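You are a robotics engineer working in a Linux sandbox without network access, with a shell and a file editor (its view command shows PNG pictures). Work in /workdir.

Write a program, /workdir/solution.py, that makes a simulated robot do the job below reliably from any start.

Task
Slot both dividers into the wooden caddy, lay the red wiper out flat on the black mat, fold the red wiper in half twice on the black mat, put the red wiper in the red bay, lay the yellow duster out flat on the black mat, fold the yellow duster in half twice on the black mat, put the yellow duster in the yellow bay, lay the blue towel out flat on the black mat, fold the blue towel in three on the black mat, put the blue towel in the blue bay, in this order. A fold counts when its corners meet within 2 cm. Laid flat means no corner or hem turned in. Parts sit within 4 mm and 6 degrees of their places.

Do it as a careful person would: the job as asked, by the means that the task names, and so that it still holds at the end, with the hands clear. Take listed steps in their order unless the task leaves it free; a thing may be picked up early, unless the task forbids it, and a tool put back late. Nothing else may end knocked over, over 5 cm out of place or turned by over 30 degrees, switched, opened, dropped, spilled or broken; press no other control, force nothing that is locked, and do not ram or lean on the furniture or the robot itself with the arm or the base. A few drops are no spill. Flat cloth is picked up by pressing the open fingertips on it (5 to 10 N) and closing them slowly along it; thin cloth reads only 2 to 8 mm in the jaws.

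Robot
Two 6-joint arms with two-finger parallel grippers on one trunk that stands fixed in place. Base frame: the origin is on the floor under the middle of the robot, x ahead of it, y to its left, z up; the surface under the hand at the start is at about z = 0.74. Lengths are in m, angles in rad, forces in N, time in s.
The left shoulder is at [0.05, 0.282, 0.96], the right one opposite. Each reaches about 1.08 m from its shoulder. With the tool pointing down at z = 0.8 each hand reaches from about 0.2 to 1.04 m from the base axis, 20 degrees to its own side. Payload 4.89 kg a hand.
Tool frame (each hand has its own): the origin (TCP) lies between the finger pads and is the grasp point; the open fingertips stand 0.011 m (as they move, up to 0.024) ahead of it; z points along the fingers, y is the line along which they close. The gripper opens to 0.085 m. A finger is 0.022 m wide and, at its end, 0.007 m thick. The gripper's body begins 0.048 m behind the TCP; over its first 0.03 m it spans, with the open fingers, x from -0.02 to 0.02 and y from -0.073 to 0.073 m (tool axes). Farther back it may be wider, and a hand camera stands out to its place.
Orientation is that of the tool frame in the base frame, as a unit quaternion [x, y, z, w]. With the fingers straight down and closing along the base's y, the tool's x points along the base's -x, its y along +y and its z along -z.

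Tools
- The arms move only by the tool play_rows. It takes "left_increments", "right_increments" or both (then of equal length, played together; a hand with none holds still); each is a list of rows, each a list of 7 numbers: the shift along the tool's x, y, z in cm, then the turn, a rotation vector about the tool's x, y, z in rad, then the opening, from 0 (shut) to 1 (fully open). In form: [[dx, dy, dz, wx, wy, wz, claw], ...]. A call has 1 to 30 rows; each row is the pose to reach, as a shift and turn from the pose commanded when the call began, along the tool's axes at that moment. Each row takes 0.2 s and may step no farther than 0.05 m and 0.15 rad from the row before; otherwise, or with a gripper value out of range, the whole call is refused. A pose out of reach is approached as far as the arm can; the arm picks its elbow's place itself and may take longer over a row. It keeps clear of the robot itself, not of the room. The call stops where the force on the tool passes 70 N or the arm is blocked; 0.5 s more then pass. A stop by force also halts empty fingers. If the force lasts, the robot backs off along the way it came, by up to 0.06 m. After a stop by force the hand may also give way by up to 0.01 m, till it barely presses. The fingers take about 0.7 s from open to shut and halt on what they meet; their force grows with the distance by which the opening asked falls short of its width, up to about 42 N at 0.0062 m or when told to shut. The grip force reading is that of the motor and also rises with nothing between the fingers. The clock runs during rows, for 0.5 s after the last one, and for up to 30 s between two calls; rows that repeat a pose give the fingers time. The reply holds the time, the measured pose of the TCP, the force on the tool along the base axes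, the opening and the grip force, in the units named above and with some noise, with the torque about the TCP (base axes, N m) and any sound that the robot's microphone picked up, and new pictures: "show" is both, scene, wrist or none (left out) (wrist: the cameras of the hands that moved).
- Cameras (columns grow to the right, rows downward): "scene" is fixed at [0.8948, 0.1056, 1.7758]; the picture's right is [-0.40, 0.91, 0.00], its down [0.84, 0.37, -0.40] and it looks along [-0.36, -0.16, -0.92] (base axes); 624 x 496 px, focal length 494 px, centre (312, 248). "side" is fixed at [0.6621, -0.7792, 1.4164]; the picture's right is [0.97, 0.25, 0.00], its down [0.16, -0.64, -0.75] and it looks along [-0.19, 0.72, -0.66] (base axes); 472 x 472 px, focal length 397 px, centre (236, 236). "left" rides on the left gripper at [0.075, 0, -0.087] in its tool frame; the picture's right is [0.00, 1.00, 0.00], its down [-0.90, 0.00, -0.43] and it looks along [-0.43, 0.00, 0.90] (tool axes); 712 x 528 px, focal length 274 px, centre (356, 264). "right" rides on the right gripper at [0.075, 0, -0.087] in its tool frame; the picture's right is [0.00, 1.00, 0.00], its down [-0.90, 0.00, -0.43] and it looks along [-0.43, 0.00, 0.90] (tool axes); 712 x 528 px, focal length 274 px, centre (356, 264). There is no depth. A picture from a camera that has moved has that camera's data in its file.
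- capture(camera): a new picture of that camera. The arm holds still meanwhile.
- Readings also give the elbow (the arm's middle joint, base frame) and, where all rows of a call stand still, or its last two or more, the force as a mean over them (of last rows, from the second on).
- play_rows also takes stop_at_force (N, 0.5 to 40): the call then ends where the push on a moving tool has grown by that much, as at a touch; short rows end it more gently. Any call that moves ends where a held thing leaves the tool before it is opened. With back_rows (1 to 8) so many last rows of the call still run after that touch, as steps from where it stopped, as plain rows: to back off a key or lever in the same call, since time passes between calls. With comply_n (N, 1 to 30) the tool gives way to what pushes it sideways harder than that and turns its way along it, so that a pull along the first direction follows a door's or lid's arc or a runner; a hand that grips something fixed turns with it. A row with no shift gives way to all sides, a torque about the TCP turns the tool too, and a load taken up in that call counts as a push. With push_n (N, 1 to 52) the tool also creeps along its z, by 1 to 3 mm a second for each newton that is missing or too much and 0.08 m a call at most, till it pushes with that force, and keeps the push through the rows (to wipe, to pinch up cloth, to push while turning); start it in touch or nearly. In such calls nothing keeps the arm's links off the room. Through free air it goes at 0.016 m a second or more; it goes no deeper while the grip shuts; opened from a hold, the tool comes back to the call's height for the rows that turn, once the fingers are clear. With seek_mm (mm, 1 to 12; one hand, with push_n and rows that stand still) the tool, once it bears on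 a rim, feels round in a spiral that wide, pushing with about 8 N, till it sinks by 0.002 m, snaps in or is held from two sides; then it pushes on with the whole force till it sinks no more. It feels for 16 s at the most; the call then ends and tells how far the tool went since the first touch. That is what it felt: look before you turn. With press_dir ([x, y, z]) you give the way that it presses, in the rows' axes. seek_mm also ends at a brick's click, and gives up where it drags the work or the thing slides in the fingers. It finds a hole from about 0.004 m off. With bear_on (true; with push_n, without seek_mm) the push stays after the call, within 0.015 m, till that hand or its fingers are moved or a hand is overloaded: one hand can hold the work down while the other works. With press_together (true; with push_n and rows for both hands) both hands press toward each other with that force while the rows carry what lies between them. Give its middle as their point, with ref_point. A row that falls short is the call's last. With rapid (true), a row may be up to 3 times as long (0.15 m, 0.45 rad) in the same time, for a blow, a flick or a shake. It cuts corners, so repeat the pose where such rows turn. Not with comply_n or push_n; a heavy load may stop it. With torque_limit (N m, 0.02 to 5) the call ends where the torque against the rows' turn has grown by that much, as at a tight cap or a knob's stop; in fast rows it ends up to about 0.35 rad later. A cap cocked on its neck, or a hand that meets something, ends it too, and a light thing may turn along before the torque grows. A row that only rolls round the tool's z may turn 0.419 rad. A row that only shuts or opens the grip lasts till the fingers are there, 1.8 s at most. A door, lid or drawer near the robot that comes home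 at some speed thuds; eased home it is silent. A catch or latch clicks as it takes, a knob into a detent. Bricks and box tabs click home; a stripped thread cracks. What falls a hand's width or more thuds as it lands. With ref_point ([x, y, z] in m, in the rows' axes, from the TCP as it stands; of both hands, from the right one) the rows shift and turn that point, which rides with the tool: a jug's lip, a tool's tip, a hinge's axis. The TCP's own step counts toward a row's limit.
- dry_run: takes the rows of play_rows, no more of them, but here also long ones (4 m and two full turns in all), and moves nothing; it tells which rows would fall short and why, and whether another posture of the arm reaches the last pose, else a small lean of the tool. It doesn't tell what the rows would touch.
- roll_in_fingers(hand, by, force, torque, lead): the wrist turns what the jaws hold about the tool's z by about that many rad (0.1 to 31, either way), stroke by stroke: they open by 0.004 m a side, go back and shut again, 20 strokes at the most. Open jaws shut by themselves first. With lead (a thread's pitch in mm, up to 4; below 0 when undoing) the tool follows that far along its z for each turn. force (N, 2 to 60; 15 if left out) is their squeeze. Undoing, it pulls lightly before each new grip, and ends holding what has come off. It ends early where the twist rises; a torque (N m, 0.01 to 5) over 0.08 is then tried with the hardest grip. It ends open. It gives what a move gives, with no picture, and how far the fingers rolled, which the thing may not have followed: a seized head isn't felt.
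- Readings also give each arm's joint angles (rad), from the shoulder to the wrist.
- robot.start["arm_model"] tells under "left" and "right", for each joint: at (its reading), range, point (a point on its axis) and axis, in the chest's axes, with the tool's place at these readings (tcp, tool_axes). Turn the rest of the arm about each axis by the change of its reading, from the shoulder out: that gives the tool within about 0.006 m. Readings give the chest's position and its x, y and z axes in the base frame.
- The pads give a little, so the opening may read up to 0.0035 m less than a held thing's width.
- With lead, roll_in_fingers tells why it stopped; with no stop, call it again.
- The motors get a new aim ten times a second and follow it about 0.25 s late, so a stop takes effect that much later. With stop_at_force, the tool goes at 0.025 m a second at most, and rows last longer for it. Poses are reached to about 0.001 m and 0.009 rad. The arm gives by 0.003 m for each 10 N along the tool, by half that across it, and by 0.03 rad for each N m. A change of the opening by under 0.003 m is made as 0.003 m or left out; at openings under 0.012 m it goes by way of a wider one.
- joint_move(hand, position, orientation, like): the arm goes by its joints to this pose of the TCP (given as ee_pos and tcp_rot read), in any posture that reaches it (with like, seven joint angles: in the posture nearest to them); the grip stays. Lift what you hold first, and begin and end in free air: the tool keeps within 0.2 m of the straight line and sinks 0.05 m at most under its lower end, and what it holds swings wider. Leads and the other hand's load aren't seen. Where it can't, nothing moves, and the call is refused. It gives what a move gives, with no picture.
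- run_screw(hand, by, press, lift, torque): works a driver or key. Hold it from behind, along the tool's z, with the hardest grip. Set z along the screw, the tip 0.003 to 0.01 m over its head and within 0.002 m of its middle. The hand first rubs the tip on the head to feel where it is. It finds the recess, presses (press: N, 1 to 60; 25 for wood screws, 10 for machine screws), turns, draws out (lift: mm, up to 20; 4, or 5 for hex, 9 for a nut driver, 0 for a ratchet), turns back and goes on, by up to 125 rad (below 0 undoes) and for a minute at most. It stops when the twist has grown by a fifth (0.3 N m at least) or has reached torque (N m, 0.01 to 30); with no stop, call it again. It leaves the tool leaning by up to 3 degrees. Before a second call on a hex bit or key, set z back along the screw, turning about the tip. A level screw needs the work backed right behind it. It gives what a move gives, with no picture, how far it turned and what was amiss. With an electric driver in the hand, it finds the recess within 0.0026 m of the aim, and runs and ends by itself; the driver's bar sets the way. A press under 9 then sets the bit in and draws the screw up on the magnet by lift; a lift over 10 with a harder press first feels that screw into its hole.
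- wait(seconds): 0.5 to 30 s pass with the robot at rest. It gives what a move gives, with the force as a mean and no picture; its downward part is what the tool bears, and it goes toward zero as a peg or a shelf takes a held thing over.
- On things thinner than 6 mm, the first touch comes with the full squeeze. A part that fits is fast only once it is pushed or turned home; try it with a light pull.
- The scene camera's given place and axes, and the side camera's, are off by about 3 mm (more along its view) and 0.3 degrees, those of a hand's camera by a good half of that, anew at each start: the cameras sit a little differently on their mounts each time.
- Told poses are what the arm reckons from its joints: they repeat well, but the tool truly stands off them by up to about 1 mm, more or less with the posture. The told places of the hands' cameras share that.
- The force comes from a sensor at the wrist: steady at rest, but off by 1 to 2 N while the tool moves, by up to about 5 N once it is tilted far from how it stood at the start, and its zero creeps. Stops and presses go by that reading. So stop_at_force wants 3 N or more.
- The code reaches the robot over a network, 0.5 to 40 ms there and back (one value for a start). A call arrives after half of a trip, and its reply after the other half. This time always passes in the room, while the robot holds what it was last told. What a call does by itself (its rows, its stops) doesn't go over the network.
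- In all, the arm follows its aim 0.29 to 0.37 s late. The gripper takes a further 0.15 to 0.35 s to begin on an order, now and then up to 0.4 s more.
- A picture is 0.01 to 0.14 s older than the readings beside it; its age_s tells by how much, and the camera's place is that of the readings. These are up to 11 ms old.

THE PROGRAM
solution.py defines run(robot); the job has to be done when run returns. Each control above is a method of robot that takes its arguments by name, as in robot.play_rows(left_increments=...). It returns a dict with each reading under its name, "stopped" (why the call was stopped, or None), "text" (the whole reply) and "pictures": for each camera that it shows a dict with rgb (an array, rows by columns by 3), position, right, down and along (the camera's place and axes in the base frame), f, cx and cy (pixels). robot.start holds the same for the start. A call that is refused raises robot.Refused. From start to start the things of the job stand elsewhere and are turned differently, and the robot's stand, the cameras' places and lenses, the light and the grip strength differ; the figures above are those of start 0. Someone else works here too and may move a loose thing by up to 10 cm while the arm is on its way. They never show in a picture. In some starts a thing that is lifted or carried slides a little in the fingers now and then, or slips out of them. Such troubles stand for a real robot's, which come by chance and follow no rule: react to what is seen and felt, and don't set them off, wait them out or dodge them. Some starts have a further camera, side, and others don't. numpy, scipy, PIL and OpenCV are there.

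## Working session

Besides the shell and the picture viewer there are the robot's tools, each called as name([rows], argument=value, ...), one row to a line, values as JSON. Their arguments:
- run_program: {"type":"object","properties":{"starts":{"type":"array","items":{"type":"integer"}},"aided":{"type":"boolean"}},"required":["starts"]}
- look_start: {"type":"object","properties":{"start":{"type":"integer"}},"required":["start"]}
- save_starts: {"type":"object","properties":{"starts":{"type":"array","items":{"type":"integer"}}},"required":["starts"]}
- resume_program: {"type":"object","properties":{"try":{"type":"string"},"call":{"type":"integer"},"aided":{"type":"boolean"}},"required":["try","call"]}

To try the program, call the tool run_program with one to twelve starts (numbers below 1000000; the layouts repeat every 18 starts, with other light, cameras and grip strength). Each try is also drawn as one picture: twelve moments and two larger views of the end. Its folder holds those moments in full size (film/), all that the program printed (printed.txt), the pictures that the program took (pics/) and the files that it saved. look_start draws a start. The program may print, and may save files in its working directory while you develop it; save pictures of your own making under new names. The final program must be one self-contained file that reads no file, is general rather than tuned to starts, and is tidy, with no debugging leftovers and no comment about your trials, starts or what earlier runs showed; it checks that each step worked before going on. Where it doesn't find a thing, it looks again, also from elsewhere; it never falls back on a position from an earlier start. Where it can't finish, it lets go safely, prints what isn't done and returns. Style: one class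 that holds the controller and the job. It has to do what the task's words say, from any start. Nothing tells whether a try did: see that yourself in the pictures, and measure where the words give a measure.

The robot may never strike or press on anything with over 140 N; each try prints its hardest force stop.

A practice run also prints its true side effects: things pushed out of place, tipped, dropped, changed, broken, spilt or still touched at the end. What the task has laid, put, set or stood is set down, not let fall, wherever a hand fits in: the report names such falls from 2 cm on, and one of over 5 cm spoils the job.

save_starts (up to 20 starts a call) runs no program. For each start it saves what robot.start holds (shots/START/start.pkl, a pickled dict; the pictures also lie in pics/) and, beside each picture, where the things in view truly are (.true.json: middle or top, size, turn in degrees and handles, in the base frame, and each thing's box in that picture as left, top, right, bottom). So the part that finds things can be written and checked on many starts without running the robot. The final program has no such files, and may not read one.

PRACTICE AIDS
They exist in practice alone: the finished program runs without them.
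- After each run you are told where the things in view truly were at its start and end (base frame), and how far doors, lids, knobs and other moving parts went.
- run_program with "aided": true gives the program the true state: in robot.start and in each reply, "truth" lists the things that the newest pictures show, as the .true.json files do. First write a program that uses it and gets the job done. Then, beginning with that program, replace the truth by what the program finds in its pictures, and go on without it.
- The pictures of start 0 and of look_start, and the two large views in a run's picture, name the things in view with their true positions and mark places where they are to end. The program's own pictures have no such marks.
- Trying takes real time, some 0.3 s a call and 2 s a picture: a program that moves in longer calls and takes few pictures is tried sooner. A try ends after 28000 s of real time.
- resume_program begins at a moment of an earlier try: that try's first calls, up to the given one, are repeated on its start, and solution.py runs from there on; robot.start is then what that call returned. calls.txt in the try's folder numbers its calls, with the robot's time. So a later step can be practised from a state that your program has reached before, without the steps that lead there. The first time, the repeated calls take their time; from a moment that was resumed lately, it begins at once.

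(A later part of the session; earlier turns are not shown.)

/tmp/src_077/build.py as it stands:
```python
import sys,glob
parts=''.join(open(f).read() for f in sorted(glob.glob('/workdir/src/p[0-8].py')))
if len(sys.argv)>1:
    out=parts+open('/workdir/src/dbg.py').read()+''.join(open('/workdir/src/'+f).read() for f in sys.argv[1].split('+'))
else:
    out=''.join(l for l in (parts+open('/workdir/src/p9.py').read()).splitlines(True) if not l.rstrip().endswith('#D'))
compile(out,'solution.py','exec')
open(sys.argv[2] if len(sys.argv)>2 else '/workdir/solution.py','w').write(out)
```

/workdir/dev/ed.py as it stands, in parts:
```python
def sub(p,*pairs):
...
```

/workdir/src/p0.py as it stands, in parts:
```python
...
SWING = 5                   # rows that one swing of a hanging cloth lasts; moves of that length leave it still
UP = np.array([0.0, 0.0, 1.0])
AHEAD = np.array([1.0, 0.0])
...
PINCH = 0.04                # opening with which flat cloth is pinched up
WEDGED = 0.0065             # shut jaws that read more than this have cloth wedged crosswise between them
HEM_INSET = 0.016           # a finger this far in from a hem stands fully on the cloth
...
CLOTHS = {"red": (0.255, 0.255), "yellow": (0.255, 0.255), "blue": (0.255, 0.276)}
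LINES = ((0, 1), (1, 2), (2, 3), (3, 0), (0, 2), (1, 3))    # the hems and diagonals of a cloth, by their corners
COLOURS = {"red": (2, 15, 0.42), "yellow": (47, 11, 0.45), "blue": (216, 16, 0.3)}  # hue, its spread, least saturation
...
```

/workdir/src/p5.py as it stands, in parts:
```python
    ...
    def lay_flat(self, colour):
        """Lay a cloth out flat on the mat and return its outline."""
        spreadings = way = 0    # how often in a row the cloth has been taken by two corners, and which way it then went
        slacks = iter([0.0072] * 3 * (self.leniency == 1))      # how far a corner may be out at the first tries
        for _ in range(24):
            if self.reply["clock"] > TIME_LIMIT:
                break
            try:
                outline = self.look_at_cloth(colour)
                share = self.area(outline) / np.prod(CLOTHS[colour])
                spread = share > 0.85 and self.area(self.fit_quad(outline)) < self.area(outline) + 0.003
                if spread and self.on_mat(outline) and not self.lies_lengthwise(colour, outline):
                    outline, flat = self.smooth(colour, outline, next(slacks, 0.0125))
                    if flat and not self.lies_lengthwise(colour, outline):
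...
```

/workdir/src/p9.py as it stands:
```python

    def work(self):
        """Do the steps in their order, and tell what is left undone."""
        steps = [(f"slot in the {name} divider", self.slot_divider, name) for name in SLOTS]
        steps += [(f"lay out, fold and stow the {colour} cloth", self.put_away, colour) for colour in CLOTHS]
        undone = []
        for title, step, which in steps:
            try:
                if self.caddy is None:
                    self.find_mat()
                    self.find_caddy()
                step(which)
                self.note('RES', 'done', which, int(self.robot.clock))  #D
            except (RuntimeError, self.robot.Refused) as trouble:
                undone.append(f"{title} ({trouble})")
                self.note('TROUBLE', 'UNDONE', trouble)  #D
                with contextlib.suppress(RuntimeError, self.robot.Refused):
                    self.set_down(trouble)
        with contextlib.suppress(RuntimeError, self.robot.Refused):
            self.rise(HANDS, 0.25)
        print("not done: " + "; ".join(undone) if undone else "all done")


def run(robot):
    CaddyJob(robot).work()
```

```bash
cd /workdir; cat src/p6.py; cat src/fake.py; cat src/e116.py src/e112.py; cat dev/v.sh; cat src/build.py
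```

```text
    # ------------------------------------------------------------------ folding

    def ridge_grips(self, quad, share, inset):
        """Grips for both hands on the line that lies a share of the way in from a quad's first side."""
        first, second = (quad[i] + share * (quad[3 - i] - quad[i]) for i in (0, 1))
        line = self.unit(second - first)
        out = -self.left_of(line)
        return {hand: dict(grip, out=out) for hand, grip in self.abreast(first + line * inset, second - line * inset).items()}

    def check_hold(self, grips, holding):
        if not holding:
            self.put_back(grips)
            raise RuntimeError("a pinch did not take hold")

    def trail_down(self, grips):
        """Trail the two flaps that hang from a held ridge down onto the mat together."""
        self.spy('air')  #D
        path = ((-0.155, 0.12), (-0.15, 0.105), (-0.1, 0.092), (-0.055, 0.076), (-0.01, 0.052), (0.03, 0.028), (0.07, 0.01), (0.095, 0.005))
        return self.trail(grips, self.mat[:2], AHEAD, [(*point, 0.53) for point in path])

    def pinch_ridge(self, quad, share):
        """Pinch up a flat cloth at both ends of the line that lies a share of the way in from its first side."""
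        grips = self.ridge_grips(quad, share, 0.014)
        self.stage(grips)
        self.check_hold(grips, self.pinch(grips) and max(map(self.opening, HANDS)) < WEDGED)
        return grips

    def fold_in_half(self, quad):
        """Hang a cloth from its middle line, which runs like the quad's first side, and lay it down."""
        grips = self.pinch_ridge(quad, 0.5)
        turn, start = self.wrap(np.pi / 2 - self.heading(grips["left"]["point"] - grips["right"]["point"])), self.middle(grips)
        grips = self.carry({hand: dict(grip, out=AHEAD) for hand, grip in grips.items()},
                           [(start - AHEAD * 0.03, turn, 0.06, -0.2), (self.mat[:2] - AHEAD * 0.1, turn, 0.1, -0.2),
                            (self.mat[:2] - AHEAD * 0.13, turn, 0.14, 0)])
        self.tauten(0.02)
        self.pat_down(self.trail_down(grips))

    def fold_again(self, quad):
        """Fold a halved cloth the same way. Its creased end is pinched up, which raises both layers for the other hand."""
        grips = self.ridge_grips(quad, 0.5, 0.014)
        creased = {"left": dict(grips["left"], pitch=0.0)}
        self.stage(creased)
        self.gather(creased, 0.042, 0.014, 2)
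        creased["left"]["pitch"] = -0.5
        self.check_hold(creased, self.close_on(creased, 0.005))
        beside = dict(grips["right"], point=grips["left"]["point"] + self.left_of(grips["left"]["out"]) * 0.055, pitch=-0.15)
        pos, rot, _ = self.hold_at("right", beside, 0.07)
        self.move({"right": [(pos - [0, 0.1, 0], rot, 0.05)]}, **BRISK)
        self.approach({"right": beside}, 0.05, 2)
        self.move({"right": [self.hold_at("right", beside, 0.005 - self.retreat(gap), gap) for gap in (0.03, 0.014)]})
        self.snap('right')  #D
        self.check_hold({"right": beside}, self.close_on({"right": beside}, 0.005))
        self.lay_packet(self.lift(dict(creased, right=beside), self.mat[:2] - AHEAD * 0.13, 0.14))

    def lay_packet(self, grips):
        """Lay a twice folded cloth on the mat, with its last crease standing up for the fingers to get under."""
        grips = self.trail_down(grips)
        self.let_go(self.carry(grips, [(self.middle(grips) - AHEAD * 0.003, 0, 0.006, -0.1)]), topple=False)

    def scoop(self, quad):
        """Slip a finger under the middle of a folded cloth's last crease, which faces ahead, and take hold of it.

        Return the grips, and whether they took hold at the first try.
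        """
        nose, out = quad[:2].mean(0), -self.left_of(self.unit(quad[1] - quad[0]))
        nose = nose - out * np.clip(self.distance(nose, quad[2:].mean(0)) - 0.114, 0.004, 0.015)
        for roll, deeper in ((0.45, 0), (0.55, 0.003), (0.25, 0.007), (0.12, 0.012)):
            grip = dict(point=nose - out * deeper, out=out, yaw=self.heading(out) + np.pi / 2, pitch=0.0, roll=roll)
            path = [(0.032, 0.06, 0.039), (0.008, 0.012, 0.039), *[(0.005, 0.0005, 0.039)] * 2,
                    *[(0.002, 0.0005, 0.039)] * 2, *[(0, 0.001, 0.018)] * 3]
            self.stage({"right": grip})
            self.move({"right": [self.hold_at("right", dict(grip, point=grip["point"] + out * ahead), height, gap)  #D
                                 for ahead, height, gap in path[:6]]}); self.snap('right', 's'); path = path[5:]  #D
            self.move({"right": [self.hold_at("right", dict(grip, point=grip["point"] + out * ahead), height, gap)
                                 for ahead, height, gap in path]})
            if self.close_on({"right": grip}, 0.004):
                self.snap('right', 's')  #D
                if self.opening("right") < WEDGED:
                    return {"right": grip}, not deeper
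                self.let_go(self.trail({"right": grip}, grip["point"], out, [(0.008, 0.005, roll), (0.005, 0.005, -0.6)]), topple=False)
        raise RuntimeError("the folded cloth cannot be taken up")

    def extent(self, colour, hand, grip):
        """How far the cloth on the mat reaches behind and ahead of a grip, as the hand over it sees it."""
        ticks = np.arange(-0.145, 0.145, 0.0005)
        grid = grip["point"] + ticks[:, None, None] * grip["out"] + np.linspace(-0.022, 0.022, 45)[:, None] * self.left_of(grip["out"])
        mask = self.colour_mask(self.sample(self.picture(hand), np.dstack([grid, np.full(grid.shape[:2], self.mat[2] + 0.002)])), colour)
        covered = ticks[mask.sum(1) > 3]
        return np.array([covered.min(initial=0), covered.max(initial=0)])

    def fold_in_three(self, colour, quad):
        """Pinch up the line a third of the way in from a quad's first side and lay it on the opposite hem."""
        grips = self.pinch_ridge(quad, 0.35)
        start, end = self.middle(grips), quad[2:].mean(0)
        way = self.unit(end - start)
        path = [(0.063 * (1 - np.cos(angle)), 0.008 + 0.06 * np.sin(angle), 0.18 * angle) for angle in (0.8, 1.2, 1.6, 2, 2.3, 2.3, 2.3)]
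        grips = self.trail(grips, start, way, path, step=0.02)
        hem = {hand: grip["point"] + way * self.extent(colour, hand, grip)[1] for hand, grip in grips.items()}
        self.note('FOLD', *[int((hem[h] - grips[h]["point"]) @ way * 1000) for h in HANDS])  #D
        turn = self.wrap(self.heading(hem["left"] - hem["right"]) - self.heading(grips["left"]["point"] - grips["right"]["point"]))
        goal = (hem["left"] + hem["right"]) / 2 - way * 0.006
        self.pat_down(self.carry(grips, [(goal - way * 0.003, turn, 0.025, 0.5), (goal, turn, 0.007, 0.55)], step=0.015))

    def let_go(self, grips, topple=True):
        """Open a little and draw the fingers off: ahead, so that the held crease topples, or along themselves."""
        self.spy('down')  #D
        routes = {}
        for hand, grip in grips.items():
            opened = self.pos[hand] + UP * 0.002
            away = self.at(grip["out"] * 0.035, 0.012) if topple else -self.rot[hand].apply(UP * 0.035)
            routes[hand] = [(None, None, 0.017), opened, opened, opened, opened + away, opened + away + UP * 0.02]
        self.move(routes, step=0.02)
        self.leave(grips)

    def pat_down(self, grips):
        """Let go of a crease, push it over and press it flat."""
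        self.let_go(grips)
        out, (left, right) = grips["left"]["out"], (grips[hand]["point"] for hand in HANDS)
        pats = [{"left": dict(point=left + share * (right - left) + out * 0.015, out=out, slant=out,
                              yaw=self.heading(out), pitch=0.0)} for share in (0.2, 0.8)]
        self.stage(pats[0])
        for pat in pats:
            self.press(pat, 6, gap=0.08)
            self.rise(pat, 0.07)

    def folded(self, colour, parts, most=1.0):
        """Check a cloth that is folded into so many parts across and ahead.

        Return its quad, the first side facing ahead, and its error of size or shape as a multiple of what is allowed.
        """
        flaws, (bulge, slack) = self.survey(colour, self.look_at_cloth(colour, (0.11, 0, 0.19))), FOLDS[parts]
        sides = np.linalg.norm(flaws["quad"] - np.roll(flaws["quad"], -1, 0), axis=1)
        self.judge(sides, flaws)  #D
        size = np.divide(CLOTHS[colour][::-1], parts) + bulge
        error = np.divide((np.abs(sides - np.tile(size, 2)).max(), flaws["astray"]), slack).max() / self.leniency
        if error > most:
            raise RuntimeError(f"the corners of the {colour} cloth do not meet")
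        return flaws["quad"], error

    def even_out(self, colour, grips):
        """Hang a twice folded cloth up by its last crease and lay it down again, until its layers lie true."""
        for most in (2.4, 1.6, 1.0):
            self.lay_packet(self.hang_at(grips, 0.112, self.mat[:2] - AHEAD * 0.14, AHEAD))
            quad, error = self.folded(colour, (2, 2), most)
            if error <= 1:
                break
            grips, _ = self.scoop(quad)
        return quad

    # ------------------------------------------------------------------ stowing

    def hang_at(self, grips, length, point, way):
        """Lift a held cloth that hangs this long, and bring it over a point from which it can trail the given way."""
        out = grips["right"]["out"]
        start, turn = self.middle(grips), self.wrap(self.heading(way) - self.heading(out))
        self.carry(grips, [(start - out * length * back, 0, length * up + over)
                           for back, up, over in ((0.1, 0.5, 0), (0.7, 1, 0), (0.8, 1, 0.065))], step=0.03)
        return self.carry(grips, [(point, turn, length + over, 0.45) for over in (0.065, 0.025)], beat=SWING)

    def draw_into_bay(self, grips, colour, length, path, aside=0.0):
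        """Trail a held cloth over the near wall of its bay, from which the path is reckoned."""
        x, y, size, _ = PATCHES[colour]
        wall, way = self.placed(self.caddy, (x - size / 2 - 0.01, y + aside)), self.toward(self.caddy[2])
        grips = self.hang_at(grips, length, wall - way * 0.05, way)
        self.spy('air')  #D
        return self.trail(grips, wall, way, path)

    def stow_packet(self, colour, quad):
        """Put a twice folded cloth in its bay. If taking it up may have disturbed it, it is first laid down and checked again."""
        grips, at_once = self.scoop(quad)
        if not at_once:
            grips, _ = self.scoop(self.even_out(colour, grips))
        path = ((-0.025, 0.122, 0.5), (0.02, 0.1, 0.5), (0.07, 0.06, 0.5), (0.11, 0.024, 0.42), (0.126, 0.009, 0.27))
        self.let_go(self.draw_into_bay(grips, colour, 0.112, path), topple=False)

    def pinch_strip(self, colour, quad):
        """Pinch up all layers of a cloth that is folded in three, near the free corner of the lowest one."""
        for _ in range(2):
            end = self.facing(quad, -np.pi / 2)[:2].mean(0)
            out = self.unit(end - quad.mean(0))
            point = end - out * 0.0585 + self.left_of(out) * 0.014
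            grips = {"right": dict(point=point, out=out, yaw=self.heading(out) + np.pi / 2, pitch=0.0)}
            self.stage(grips)
            self.gather(grips, 0.069, 0.029, 3)
            if self.close_on(grips, 0.005) and 0.0042 / self.leniency < self.opening("right") < 0.0085:
                self.look('held')  #D
                return grips
            self.look('bad')  #D
            self.go("right", self.pos["right"] - UP * 0.016, may_slip=True)
            self.press_out(out)
            quad, _ = self.folded(colour, (1, 3))
        raise RuntimeError("the folded cloth cannot be taken up")

    def press_out(self, way):
        """Let go of a thick ridge, press the fingers down beside it and draw it flat, the given way."""
        gaps = np.r_[[0.016] * 5, np.linspace(0.016, 0.068, 9)]
        self.go("right", gap=gaps[0])
        self.play({"right": [(self.pos["right"] + self.at(way * (gap - gaps[0]) / 2, -self.retreat(gap)), self.rot["right"], ahead)
                             for gap, ahead in zip(gaps, [*gaps[1:], gaps[-1]])]}, push_n=6)
        self.look('wide')  #D
        self.rise(["right"])

    def stow_strip(self, colour, quad):
        """Draw a cloth that is folded in three along its bay, and set the held end down pointing ahead."""
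        path = ((0.04, 0.2, 0.2), (0.15, 0.1, 0), (0.22, 0.05, -0.2))
        grips, way = self.draw_into_bay(self.pinch_strip(colour, quad), colour, 0.21, path, 0.011), self.toward(self.caddy[2])
        path = ((0.015, 0.04, -0.55), (0.028, 0.025, -0.55), (0.02, 0.01, -0.45), (0.02, 0.008, 0))
        self.trail(grips, self.middle(grips), way, path, step=0.015)
        self.spy('down')  #D
        self.press_out(way)
# offline smoke test: kinematic fake robot with a drawn scene; reports poses that the arm model calls out of reach
import sys,os,traceback,numpy as np,cv2
from scipy.spatial.transform import Rotation as R
sys.path.insert(0,'/workdir/dev'); from geo import *
os.makedirs('/tmp/f',exist_ok=True); os.chdir('/tmp/f'); S=solution
RGB={'red':(180,45,40),'yellow':(200,160,20),'blue':(40,80,160)}
class F:
    class Refused(Exception): pass
    def __init__(s,k):
        s.start,T=load(k); s.st=dict(s.start); s.st.pop('pictures'); s.mat=np.array(T['black mat']['top']); s.cad=np.r_[s.mat[:2]+[.055,-.35],0]; s.rng=np.random.default_rng(k); s.bad=set(); s.n={}; s.calls=set()
    def play_rows(s,**kw):
        P={}; names=[f.name for f in traceback.extract_stack()]; s.calls|=set(names); where='/'.join([n for n in names if n not in('play','move','go','call','play_rows','carry','trail')][-2:])
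        for h in('left','right'):
            rows=kw.get(h+'_increments'); r=R.from_quat(s.st[h+'_tcp_rot']); P[h]=[(np.array(s.st[h+'_ee_pos']),r)]*30
            if not rows: continue
            assert 1<=len(rows)<=30; a=np.vstack([np.zeros(7),rows]); m=3 if kw.get('rapid') else 1
            assert np.linalg.norm(np.diff(a[:,:3],axis=0),axis=1).max()<=5*m+1e-6, 'step'
            rs=R.from_rotvec(a[:,3:6]); assert (rs[:-1].inv()*rs[1:]).magnitude().max()<=0.15*m,'turn'
            assert a[:,6].min()>=0 and a[:,6].max()<=1
            P[h]=[(s.st[h+'_ee_pos']+r.apply(x[:3])/100,r*q) for x,q in zip(a[1:],rs[1:])]; n=len(rows)
            if not all(J.reaches(h,*p) for p in P[h]): s.bad.add('reach '+h+' '+where)
            s.st[h+'_ee_pos']=np.round(P[h][-1][0],4).tolist(); s.st[h+'_tcp_rot']=P[h][-1][1].as_quat().tolist(); s.st[h+"_opening"]=max(0.0035,a[-1,6]*0.085)
        if min(J.clearance({h:P[h][i] for h in P}) for i in range(n-1,-1,-2))<0.002: s.bad.add('touch '+where)
        s.st['clock']+=0.5+0.2*n; s.st['stopped']=None; s.st['text']=''
        return dict(s.st)
    def capture(s,camera):
        h=camera; r=R.from_quat(s.st[h+'_tcp_rot']); fr=[f for f,_ in traceback.walk_stack(sys._getframe())]; names=[f.f_code.co_name for f in fr]; loc={k:v for f in fr[:0:-1] for k,v in f.f_locals.items()}
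        p=dict(rgb=np.full((528,712,3),170,np.uint8),f=274,cx=356,cy=264,position=s.st[h+'_ee_pos']+r.apply([.075,0,-.087]),right=r.apply([0,1,0]),down=r.apply([-.9025,0,-.4307]),along=r.apply([-.4307,0,.9025]))
        def poly(P,c):
            if ((P-p['position'])@p['along']).min()>.02: cv2.fillPoly(p['rgb'],[np.int32(J.project(p,P)*16)],c,cv2.LINE_AA,4)
        def box(pose,b,z,c): poly(np.c_[J.placed(np.array(pose),J.box_corners(b)),[z]*4],c)
        col=loc.get('colour','red'); m=np.r_[s.mat[:2],0]
        if r.apply([0,0,1])[2]>-0.5:
            o=S.OTHER[h]; poly(s.st[o+'_ee_pos']+R.from_quat(s.st[o+'_tcp_rot']).apply([[0,0,0],[.06,0,.24],[0,.02,.34],[-.03,.05,.25]]),RGB[col])
        else:
            box(m,(0,0,.33,.33),.744,(60,60,62)); box(s.cad,S.CADDY,.746,(200,165,120))
            for c,b in S.PATCHES.items(): box(s.cad,b,.746,RGB[c])
            for n,x in (('long',.29),('short',.25)): box(s.cad,(x,0,.006,max(S.SLOTS[n][2:])),.796,(105,75,55))
            if 'folded' in names: box(m+[.06,0,.05],(0,0,*loc['size'][::-1]),.746,RGB[col])
            elif 'extent' in names: box(m+[0,0,.05],(0,0,.25,.27),.746,RGB[col])
            elif 'stands_in' in names: box(s.cad,loc['box'],.794,(105,75,55))
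            elif 'look_at_cloth' in names:
                n=s.n[col]=s.n.get(col,0)+1
                if n<=2: box(m+{'red':(.26,0,.3),'yellow':(.42,0,.3),'blue':(.22,.28,.3)}[col],(0,0,.1,.17),.746,RGB[col])
                else:
                    q=J.placed(m+[0,0,s.rng.uniform(-.15,.15)],J.box_corners((0,0,*S.CLOTHS[col][::int(os.environ.get('W',1)) if n<14 else 1])))+s.rng.normal(0,.005*(n<9),(4,2))
                    if n<6: q=np.vstack([q[1:],q[0]*.84+q[3]*.16,q[0]*.84+q[1]*.16])
                    poly(np.c_[q,[.746]*len(q)],RGB[col])
        return {'pictures':{camera:p}}
for k in map(int,sys.argv[1:]):
    f=F(k); S.run(f)
    L=open('log.txt').read().split('\n'); print(k,int(f.st['clock']),'; '.join(l[4:60].replace('ACT ','') for l in L if l.startswith(('  * ACT','  * TROUBLE')))[:300],f.bad); print('\n'.join(l for l in L if l and not l.startswith(('#','  * ')))[-700:],end='')
class E(Dbg):
    n=0
    def lay_flat(s,colour):
        s.colour=colour; o=Dbg.lay_flat(s,colour); s.n+=1; s.robot.cap=min(max(s.robot.cap,s.robot.clock+110),CAP+80); s.V=VS[(s.k+s.n)%len(VS)]; s.note('FOLD',f'V{(s.k+s.n)%len(VS)}'+colour[0]); return o
    def folded(s,colour,size,slack): return Dbg.folded(s,colour,size,(.022,.02))
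def run(robot):
    k=startno(robot); r=Rec(robot); s=E(r); r.cap=CAP; s.k=k
    try:
        s.find_mat(); s.find_caddy()
        for colour in ORDER(k): s.put_away(colour); s.note('RES','stowed',int(r.clock))
    except TimeUp: pass
    except Exception: r.log(traceback.format_exc())
class E(Dbg):
    def lay_flat(s,colour):
        s.colour=colour; o=Dbg.lay_flat(s,colour); s.robot.cap=min(max(s.robot.cap,s.robot.clock+120),CAP+100); return o
def run(robot):
    r=Rec(robot); s=E(r); r.cap=CAP
    try: s.work()
    except TimeUp: pass
    except Exception: r.log(traceback.format_exc())
cd /workdir; python3 src/build.py $1; shift; for a in "$@"; do echo "$a" >> solution.py; done
import sys,glob
parts=''.join(open(f).read() for f in sorted(glob.glob('/workdir/src/p[0-9].py')))
if len(sys.argv)>1:
    out=parts+open('/workdir/src/dbg.py').read()+''.join(open('/workdir/src/'+f).read() for f in sys.argv[1].split('+'))
else:
    out=''.join(l for l in parts.splitlines(True) if not l.rstrip().endswith('#D'))
compile(out,'solution.py','exec')
open(sys.argv[2] if len(sys.argv)>2 else '/workdir/solution.py','w').write(out)
```

```bash
cd /workdir; diff /tmp/src_bak8/p1.py src/p1.py; diff /tmp/src_bak8/p4.py src/p4.py; diff /tmp/src_bak8/p6.py src/p6.py; cat dev/np.py
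```

```text
119a120,130
>     def mended(self, outline, corner):
>         """A corner as its hems show it farther from its tip, if the tip is blunt and that leaves less doubt."""
>         arms = [outline[(corner["index"] + way * np.arange(28, 85)) % len(outline)] for way in (1, -1)]
>         lines = [self.fit_line(arm) for arm in arms]
>         gaps = np.linalg.norm(outline - self.crossing(*lines), axis=1)
>         bent = max(np.abs((arm - point) @ self.left_of(side)).max() for arm, (point, side) in zip(arms, lines))
>         doubt = 1.2 + 4 * abs(lines[0][1] @ lines[1][1]) + gaps.min() / 0.009 + bent / 0.005
>         if doubt < corner["doubt"]:
>             return dict(index=gaps.argmin(), point=outline[gaps.argmin()], sides=[side for _, side in lines], doubt=doubt)
>         return corner
> 
93c93
<     def nip(self, holder, target):
---
>     def nip(self, holder, target, thickest):
108,109c108,109
<         if not self.holds(hand):
<             self.go(hand, place - ahead * 0.1, gap=0.04)
---
>         if not self.holds(hand) or self.opening(hand) > thickest:
>             self.move({hand: [(None, None, 0.04), place - ahead * 0.1]})
126,129c126,131
<     def folded(self, colour, size, slack):
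<         """The quad of a folded cloth, its first side facing ahead, if its size and its shape are true within the two slacks."""
<         outline = self.look_at_cloth(colour, (0.11, 0, 0.19))
<         flaws = self.survey(colour, outline)
---
>     def folded(self, colour, parts, most=1.0):
>         """Check a cloth that is folded into so many parts across and ahead.
> 
>         Return its quad, the first side facing ahead, and its error of size or shape as a multiple of what is allowed.
>         """
>         flaws, (bulge, slack) = self.survey(colour, self.look_at_cloth(colour, (0.11, 0, 0.19))), FOLDS[parts]
132,133c134,136
<         errors = np.abs(sides - np.tile(size, 2)).max(), flaws["astray"]
<         if np.any(errors > np.multiply(slack, self.leniency)):
---
>         size = np.divide(CLOTHS[colour][::-1], parts) + bulge
>         error = np.divide((np.abs(sides - np.tile(size, 2)).max(), flaws["astray"]), slack).max() / self.leniency
>         if error > most:
135c138
<         return flaws["quad"]
---
>         return flaws["quad"], error
137,141c140,148
<     def finished(self, colour):
<         """The quad of a cloth after its last fold. Its creases make it look a little larger."""
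<         if colour == "blue":
<             return self.folded(colour, np.divide(CLOTHS[colour][::-1], (1, 3)) + (0.004, 0.008), (0.009, 0.0075))
<         return self.folded(colour, np.divide(CLOTHS[colour], 2) + 0.0015, (0.0075, 0.0072))
---
>     def even_out(self, colour, grips):
>         """Hang a twice folded cloth up by its last crease and lay it down again, until its layers lie true."""
>         for most in (2.4, 1.6, 1.0):
>             self.lay_packet(self.hang_at(grips, 0.112, self.mat[:2] - AHEAD * 0.14, AHEAD))
>             quad, error = self.folded(colour, (2, 2), most)
>             if error <= 1:
>                 break
>             grips, _ = self.scoop(quad)
>         return quad
165,166c172
<             self.lay_packet(self.hang_at(grips, 0.112, self.mat[:2] - AHEAD * 0.14, AHEAD))
<             grips, _ = self.scoop(self.finished(colour))
---
>             grips, _ = self.scoop(self.even_out(colour, grips))
185c191
<             quad = self.finished(colour)
---
>             quad, _ = self.folded(colour, (1, 3))
import sys,glob,re,pickle,numpy as np,cv2,importlib.util,subprocess,os
subprocess.run('python3 src/build.py nil.py /tmp/sol_hi.py',shell=True)
sp=importlib.util.spec_from_file_location('S','/tmp/sol_hi.py'); S=importlib.util.module_from_spec(sp); sp.loader.exec_module(S)
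sys.path.insert(0,'dev'); from geo import load
def one(d):
    out=[]; k=int(d.split('start')[1]); start,T=load(k%18)
    class R:
        def capture(q,camera):
            p=pickle.load(open(q.f,'rb'))['pic']; p['rgb']=cv2.imdecode(p['rgb'],1); return {'pictures':{camera:p}}
    r=R(); r.start=start; s=S.CaddyJob(r); s.mounts={}; s.mat=np.array(T['black mat']['top']); s.caddy=np.r_[s.mat[:2]+[.055,-.35],0]
    r.f=sorted(glob.glob(d+'/c*_left.pkl'))[0]; s.picture('left'); np_=0
    for l in open(d+'/log.txt'):
        m=re.match(r"#(\d+) .*capture.*left",l)
        if m: n=int(m.group(1))
        m=re.match(r"  \* SEE (\w+).* A(\d+)",l)
        if m: colour,A=m.group(1),int(m.group(2))
        if 'ACT P' in l: np_+=1
        if l.strip()=='* ACT S':
            share=A/1e4/np.prod(S.CLOTHS[colour])
            if share>.74 and np_<3:
                r.f=f'{d}/c{n:03d}_left.pkl'; o=s.cloth_outline(s.picture('left'),colour,s.mat); cs=s.corners(o); p=s.best_pair(colour,o,cs,0)
                im=np.ascontiguousarray(s.view[0][...,::-1]*255).clip(0,255).astype(np.uint8); px=lambda p:tuple(int(x) for x in ((p[:2]-s.view[1])*1000)[::-1])
                for c in cs: cv2.putText(im,'%.1f'%c['doubt'],px(c['point']-[0,.02]),0,.8,(0,255,0),2)
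                for g in p[1].values() if p else []:
                    for w in(1,-1):
                        f=g['point']+w*0.024*g['out']; nn=s.left_of(g['out'])*0.011; cv2.line(im,px(f-nn),px(f+nn),(255,0,255),4)
                im=cv2.resize(im[130:530,130:530],(210,210),interpolation=cv2.INTER_AREA); cv2.putText(im,f'{k}:{n} {share:.2f}'+(f' {p[0]:.1f}' if p else ''),(25,105),0,.5,(255,255,255),1,cv2.LINE_AA); out.append(im)
            np_=0
    return out
import multiprocessing as mp
I=sum(mp.Pool(6).map(one,sorted(glob.glob('runs/136_*'))),[]); print(len(I)); I+=[I[0]*0]*(-len(I)%9)
cv2.imwrite('dev/m.png',np.vstack([np.hstack(I[i:i+9]) for i in range(0,len(I),9)]))
```

```bash
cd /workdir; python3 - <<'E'
import sys; sys.path.insert(0,'dev')
from ed import sub
sub('p0.py','''WEDGED = 0.0065 ''','''ONE_LAYER = 0.0021          # shut jaws read no more than this on a single layer of cloth
WEDGED = 0.0065 ''',
'''LINES = ((0, 1)''','''# By the parts that a cloth is folded into: how much larger its creases make it look, and the slack of its size and shape.
FOLDS = {(1, 2): ((0.0015, 0.0015), (0.008, 0.008)), (2, 2): ((0.0015, 0.0015), (0.0075, 0.0072)),
         (1, 3): ((0.004, 0.008), (0.0105, 0.0075))}
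LINES = ((0, 1)''',
'''UP = np.array''','''TIME_LIMIT = 7000           # no cloth is laid out anew after this time on the robot's clock
UP = np.array''')
sub('p5.py','self.reply["clock"]','self.state["clock"]')
E
sh dev/v.sh e112.py CAP=3000; (timeout 100 python3 src/fake.py 7 2>&1 | tail -20); timeout 100 python3 dev/np.py
```

```text
7 313 S; Sh249; Sh249; P; P; P; s1:12; s0:16 set()
0.19))), FOLDS[parts]
                                                ~~~~~~~~~~~~~~~~~~^^^^^^^^^^^^^^^^^^^^^^^^^
  File "/workdir/solution.py", line 404, in look_at_cloth
    pic = self.picture("left")
  File "/workdir/solution.py", line 248, in picture
    pic = self.robot.capture(camera=camera)["pictures"][camera]
          ~~~~~~~~~~~~~~~~~~^^^^^^^^^^^^^^^
  File "/workdir/solution.py", line 1595, in call
    try: rep=getattr(s.r,name)(**kw)
             ~~~~~~~~~~~~~~~~~^^^^^^
  File "/workdir/src/fake.py", line 39, in capture
    if 'folded' in names: box(m+[.06,0,.05],(0,0,*loc['size'][::-1]),.746,RGB[col])
                                                  ~~~^^^^^^^^
KeyError: 'size'31
```

View /workdir/dev/m.png

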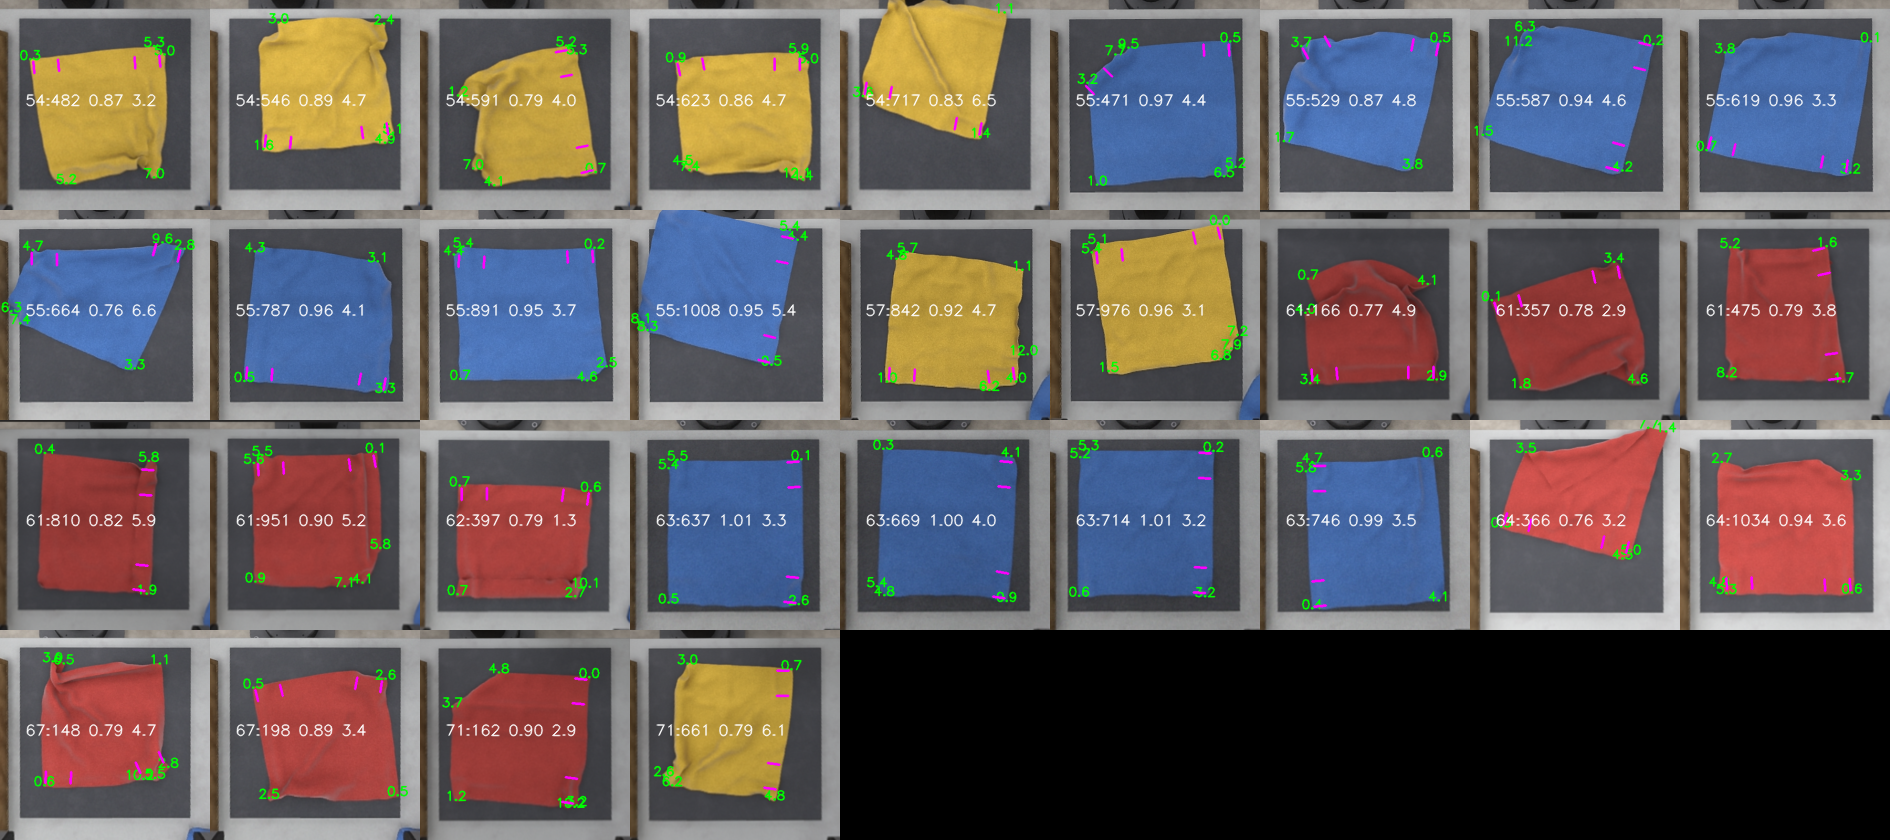

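```bash
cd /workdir
sed -i "s/\*loc\['size'\]\[::-1\]/*np.divide(S.CLOTHS[col][::-1],loc['parts'])[::-1]+.002/" src/fake.py
sed -i 's/max(0.0035,a\[-1,6\]\*0.085)/max(0.0016 if "nip" in names and s.rng.random()<.6 else 0.005 if "pinch_strip" in names else 0.0035,a[-1,6]*0.085)/' src/fake.py
timeout 100 python3 src/fake.py 7 3 2>&1 | tail -20; grep -a "RES\|TROUBLE" /tmp/f/log.txt | head -20
sh dev/v.sh e112.py CAP=3000 TIME_LIMIT=200;  timeout 100 python3 src/fake.py 7 2>&1 | tail -30; grep -a "RES\|TROUBLE" /tmp/f/log.txt | head -40; sed -n 90,123p src/p4.py
```

```text
all done
7 809 S; Sh249; P; P; P; s1:14; s2:11; P; P; s1:13; s4:8; S; Sh249; Sh259; P; P; P; s5:8; s2:15 set()
all done
3 766 S; Sh249; P; P; P; s0:9; P; P; s5:8; s4:20; S; Sh248; P; P; P; s4:9 {'touch pinch/gather', 'touch pinch/lifts', 'reach left drag_down/release', 'touch spread_out/lift', 'reach left release/rise'}
  * RES over F0
  * RES A F0
  * RES B F0
  * RES in F0
  * RES [1.0, 1.0, 1.0, 1.0]
  * RES done long 66
  * RES over F0
  * RES A F0
  * RES B F0
  * RES in F0
  * RES [1.0, 1.0, 1.0, 1.0]
  * RES done short 118
  * RES flat 258
  * RES done red 371
  * RES flat 458
  * RES done yellow 571
  * RES flat 707
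  * RES done blue 766
trouble: the red cloth does not come to lie flat
trouble: the red cloth does not come to lie flat
trouble: the red cloth does not come to lie flat
trouble: the red cloth does not come to lie flat
trouble: the red cloth does not come to lie flat
trouble: the red cloth does not come to lie flat
trouble: the red cloth does not come to lie flat
trouble: the red cloth does not come to lie flat
trouble: the red cloth could not be folded and stowed
trouble: the yellow cloth does not come to lie flat
trouble: the yellow cloth does not come to lie flat
trouble: the yellow cloth does not come to lie flat
trouble: the yellow cloth does not come to lie flat
trouble: the yellow cloth does not come to lie flat
trouble: the yellow cloth does not come to lie flat
trouble: the yellow cloth does not come to lie flat
trouble: the yellow cloth does not come to lie flat
trouble: the yellow cloth could not be folded and stowed
trouble: the blue cloth does not come to lie flat
trouble: the blue cloth does not come to lie flat
trouble: the blue cloth does not come to lie flat
trouble: the blue cloth does not come to lie flat
trouble: the blue cloth does not come to lie flat
trouble: the blue cloth does not come to lie flat
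trouble: the blue cloth does not come to lie flat
trouble: the blue cloth does not come to lie flat
trouble: the blue cloth could not be folded and stowed
not done: lay out, fold and stow the red cloth (the red cloth could not be folded and stowed); lay out, fold and stow the yellow cloth (the yellow cloth could not be folded and stowed); lay out, fold and stow the blue cloth (the blue cloth could not be folded and stowed)
7 266 S; Sh249; P; P; TROUBLE the red cloth does not come to lie flat; TROUBLE the red cloth does not come to lie flat; TROUBLE the red cloth does not come to lie flat; TROUBLE the red cloth does not come to lie flat; TROUBLE the red cloth does not come to lie flat; TROUBLE the red cloth does not come to  {'reach right set_down/leave', 'reach right work/rise', 'reach left work/rise', 'reach left set_down/leave'}
  * RES over F0
  * RES A F0
  * RES B F0
  * RES in F0
  * RES [1.0, 1.0, 1.0, 1.0]
  * RES done long 67
  * RES over F0
  * RES A F0
  * RES B F0
  * RES in F0
  * RES [1.0, 1.0, 1.0, 1.0]
  * RES done short 114
  * TROUBLE the red cloth does not come to lie flat
  * TROUBLE the red cloth does not come to lie flat
  * TROUBLE the red cloth does not come to lie flat
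  * TROUBLE the red cloth does not come to lie flat
  * TROUBLE the red cloth does not come to lie flat
  * TROUBLE the red cloth does not come to lie flat
  * TROUBLE the red cloth does not come to lie flat
  * TROUBLE the red cloth does not come to lie flat
  * TROUBLE UNDONE the red cloth could not be folded and stowed
  * TROUBLE the red cloth could not be folded and stowed
  * TROUBLE the yellow cloth does not come to lie flat
  * TROUBLE the yellow cloth does not come to lie flat
  * TROUBLE the yellow cloth does not come to lie flat
  * TROUBLE the yellow cloth does not come to lie flat
  * TROUBLE the yellow cloth does not come to lie flat
  * TROUBLE the yellow cloth does not come to lie flat
  * TROUBLE the yellow cloth does not come to lie flat
  * TROUBLE the yellow cloth does not come to lie flat
  * TROUBLE UNDONE the yellow cloth could not be folded and stowed
  * TROUBLE the yellow cloth could not be folded and stowed
  * TROUBLE the blue cloth does not come to lie flat
  * TROUBLE the blue cloth does not come to lie flat
  * TROUBLE the blue cloth does not come to lie flat
  * TROUBLE the blue cloth does not come to lie flat
  * TROUBLE the blue cloth does not come to lie flat
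  * TROUBLE the blue cloth does not come to lie flat
  * TROUBLE the blue cloth does not come to lie flat
  * TROUBLE the blue cloth does not come to lie flat
        return min(found, default=None, key=lambda one: one["cost"] - 0.01 * min(3, sum(
            np.linalg.norm(one["point"] - other["point"]) < 0.012 for other in found)))

    def nip(self, holder, target, thickest):
        """Take a point of the hanging cloth with the other hand and bring the hands side by side. True if both hold."""
        hand = OTHER[holder]
        rot = self.level(hand)
        ahead = self.at(self.toward(self.yaw(rot)), 0)
        top = self.peg(holder, min(self.peg(holder)[2], 0.96 - target["point"][2]))
        yaw = min((self.unwound(holder, top, self.yaw(rot) + np.pi - heading) for heading in target["headings"]),
                  key=lambda yaw: abs(yaw - self.easy_yaw(holder, top)))
        yaw = self.within_twist(holder, top, yaw)
        place = top + self.spin(yaw).apply(target["point"]) + UP * target["up"] + ahead * (target["deep"] - FINGERTIP)
        self.move({holder: [(top, self.down(yaw))], hand: [(place - ahead * 0.13, rot, 0.046)]}, beat=SWING, **BRISK)
        self.move({hand: [place - ahead * 0.05]})
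        self.aimed(hand, top + self.spin(yaw).apply(target["point"]), target)  #D
        self.move({hand: [place, place, (None, None, 0.0)]}, step=0.025)
        self.tag += f' n{self.opening(hand) * 1000:.1f}'  #D
        if not self.holds(hand) or self.opening(hand) > thickest:
            self.move({hand: [(None, None, 0.04), place - ahead * 0.1]})
            return False
        line = top - place
        span = max(np.linalg.norm(line) - 0.03, 0.17)
        routes = {holder: [], hand: []}
        for f in (1 / 3, 2 / 3, 1):
            middle = (1 - f) * (place + line / 2) + f * np.array([0.6, 0, 1.1])
            half = self.unit((1 - f) * self.unit(line) + f * np.array([0, SIDE[holder], 0])) * span / 2
            turn = f * (SIDE[holder] * np.pi / 2 - self.yaw(rot))
            routes[holder].append((middle + half, self.down(self.within_twist(holder, middle + half, yaw + turn))))
            routes[hand].append((middle - half, self.down(self.yaw(rot) + turn, -1.35 * (1 - f ** 2))))
        self.move(routes)
        self.tauten(0.1)
        return all(self.holds(hand) for hand in HANDS)
```

```bash
cd /workdir; python3 - <<'E'
import sys; sys.path.insert(0,'dev')
from ed import sub
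sub('p5.py','''            if self.state["clock"] > TIME_LIMIT:
                break
''','''            if self.state["clock"] > TIME_LIMIT:
                raise TimeoutError("the time is up")
''')
sub('p8.py' if 'def work' in open('src/p8.py').read() else 'p9.py','except (RuntimeError, self.robot.Refused) as trouble:','except (RuntimeError, TimeoutError, self.robot.Refused) as trouble:')
E
sh dev/v.sh e112.py CAP=3000 TIME_LIMIT=200;  timeout 100 python3 src/fake.py 7 2>&1 | tail -8
python3 src/build.py; cp solution.py /tmp/final_7000.py
sed -i 's/^TIME_LIMIT = 7000/TIME_LIMIT = 1500/' solution.py
timeout 100 python3 src/fake.py 7 5 2>&1 | cut -c1-150 | tail -8
grep -n "#D\|self\.note\|self\.tag\|self\.mark\|self\.spy\|self\.snap\|self\.judge\|self\.look(\|self\.inbay\|self\.aimed\|truth\|open(" solution.py; grep -n "^TIME_LIMIT" solution.py; wc -l solution.py
python3 - <<'E'
import ast,re
s=open('/workdir/solution.py').read(); t=ast.parse(s)
c=[n for n in t.body if isinstance(n,ast.ClassDef)][0]; M={f.name for f in c.body if isinstance(f,ast.FunctionDef)}
A=[n for n in ast.walk(t) if isinstance(n,ast.Attribute) and isinstance(n.value,ast.Name) and n.value.id=='self']
st={n.attr for n in A if isinstance(n.ctx,ast.Store)}; ld={n.attr for n in A if isinstance(n.ctx,ast.Load)}
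print('undefined',ld-st-M,'unused',M-ld,st-ld,[k for k in set(re.findall(r'\b[A-Z_]{3,}\b',s)) if len(re.findall(r'\b'+k+r'\b',s))==1])
E
```

```text
trouble: the time is up
trouble: the time is up
trouble: the time is up
not done: lay out, fold and stow the red cloth (the time is up); lay out, fold and stow the yellow cloth (the time is up); lay out, fold and stow the blue cloth (the time is up)
7 220 S; Sh249; P; P; TROUBLE UNDONE the time is up; TROUBLE the time is up; TROUBLE UNDONE the time is up; TROUBLE the time is up; TROUBLE UNDONE the time is up; TROUBLE the time is up set()
all done
7 806 S; Sh249; P; P; TROUBLE UNDONE the time is up; TROUBLE the time is up; TROUBLE UNDONE the time is up; TROUBLE the time is up; TROUBLE UNDONE the
all done
5 810 S; Sh249; P; P; TROUBLE UNDONE the time is up; TROUBLE the time is up; TROUBLE UNDONE the time is up; TROUBLE the time is up; TROUBLE UNDONE the
16:TIME_LIMIT = 1500           # no cloth is laid out anew after this time on the robot's clock
1531 solution.py
undefined set() unused {'work', '__init__'} set() ['ZYX', 'INTER_LINEAR', 'CHAIN_APPROX_NONE', 'MORPH_ELLIPSE', 'RETR_EXTERNAL', 'MORPH_CLOSE', 'MORPH_OPEN', 'BORDER_CONSTANT', 'TCP']
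```

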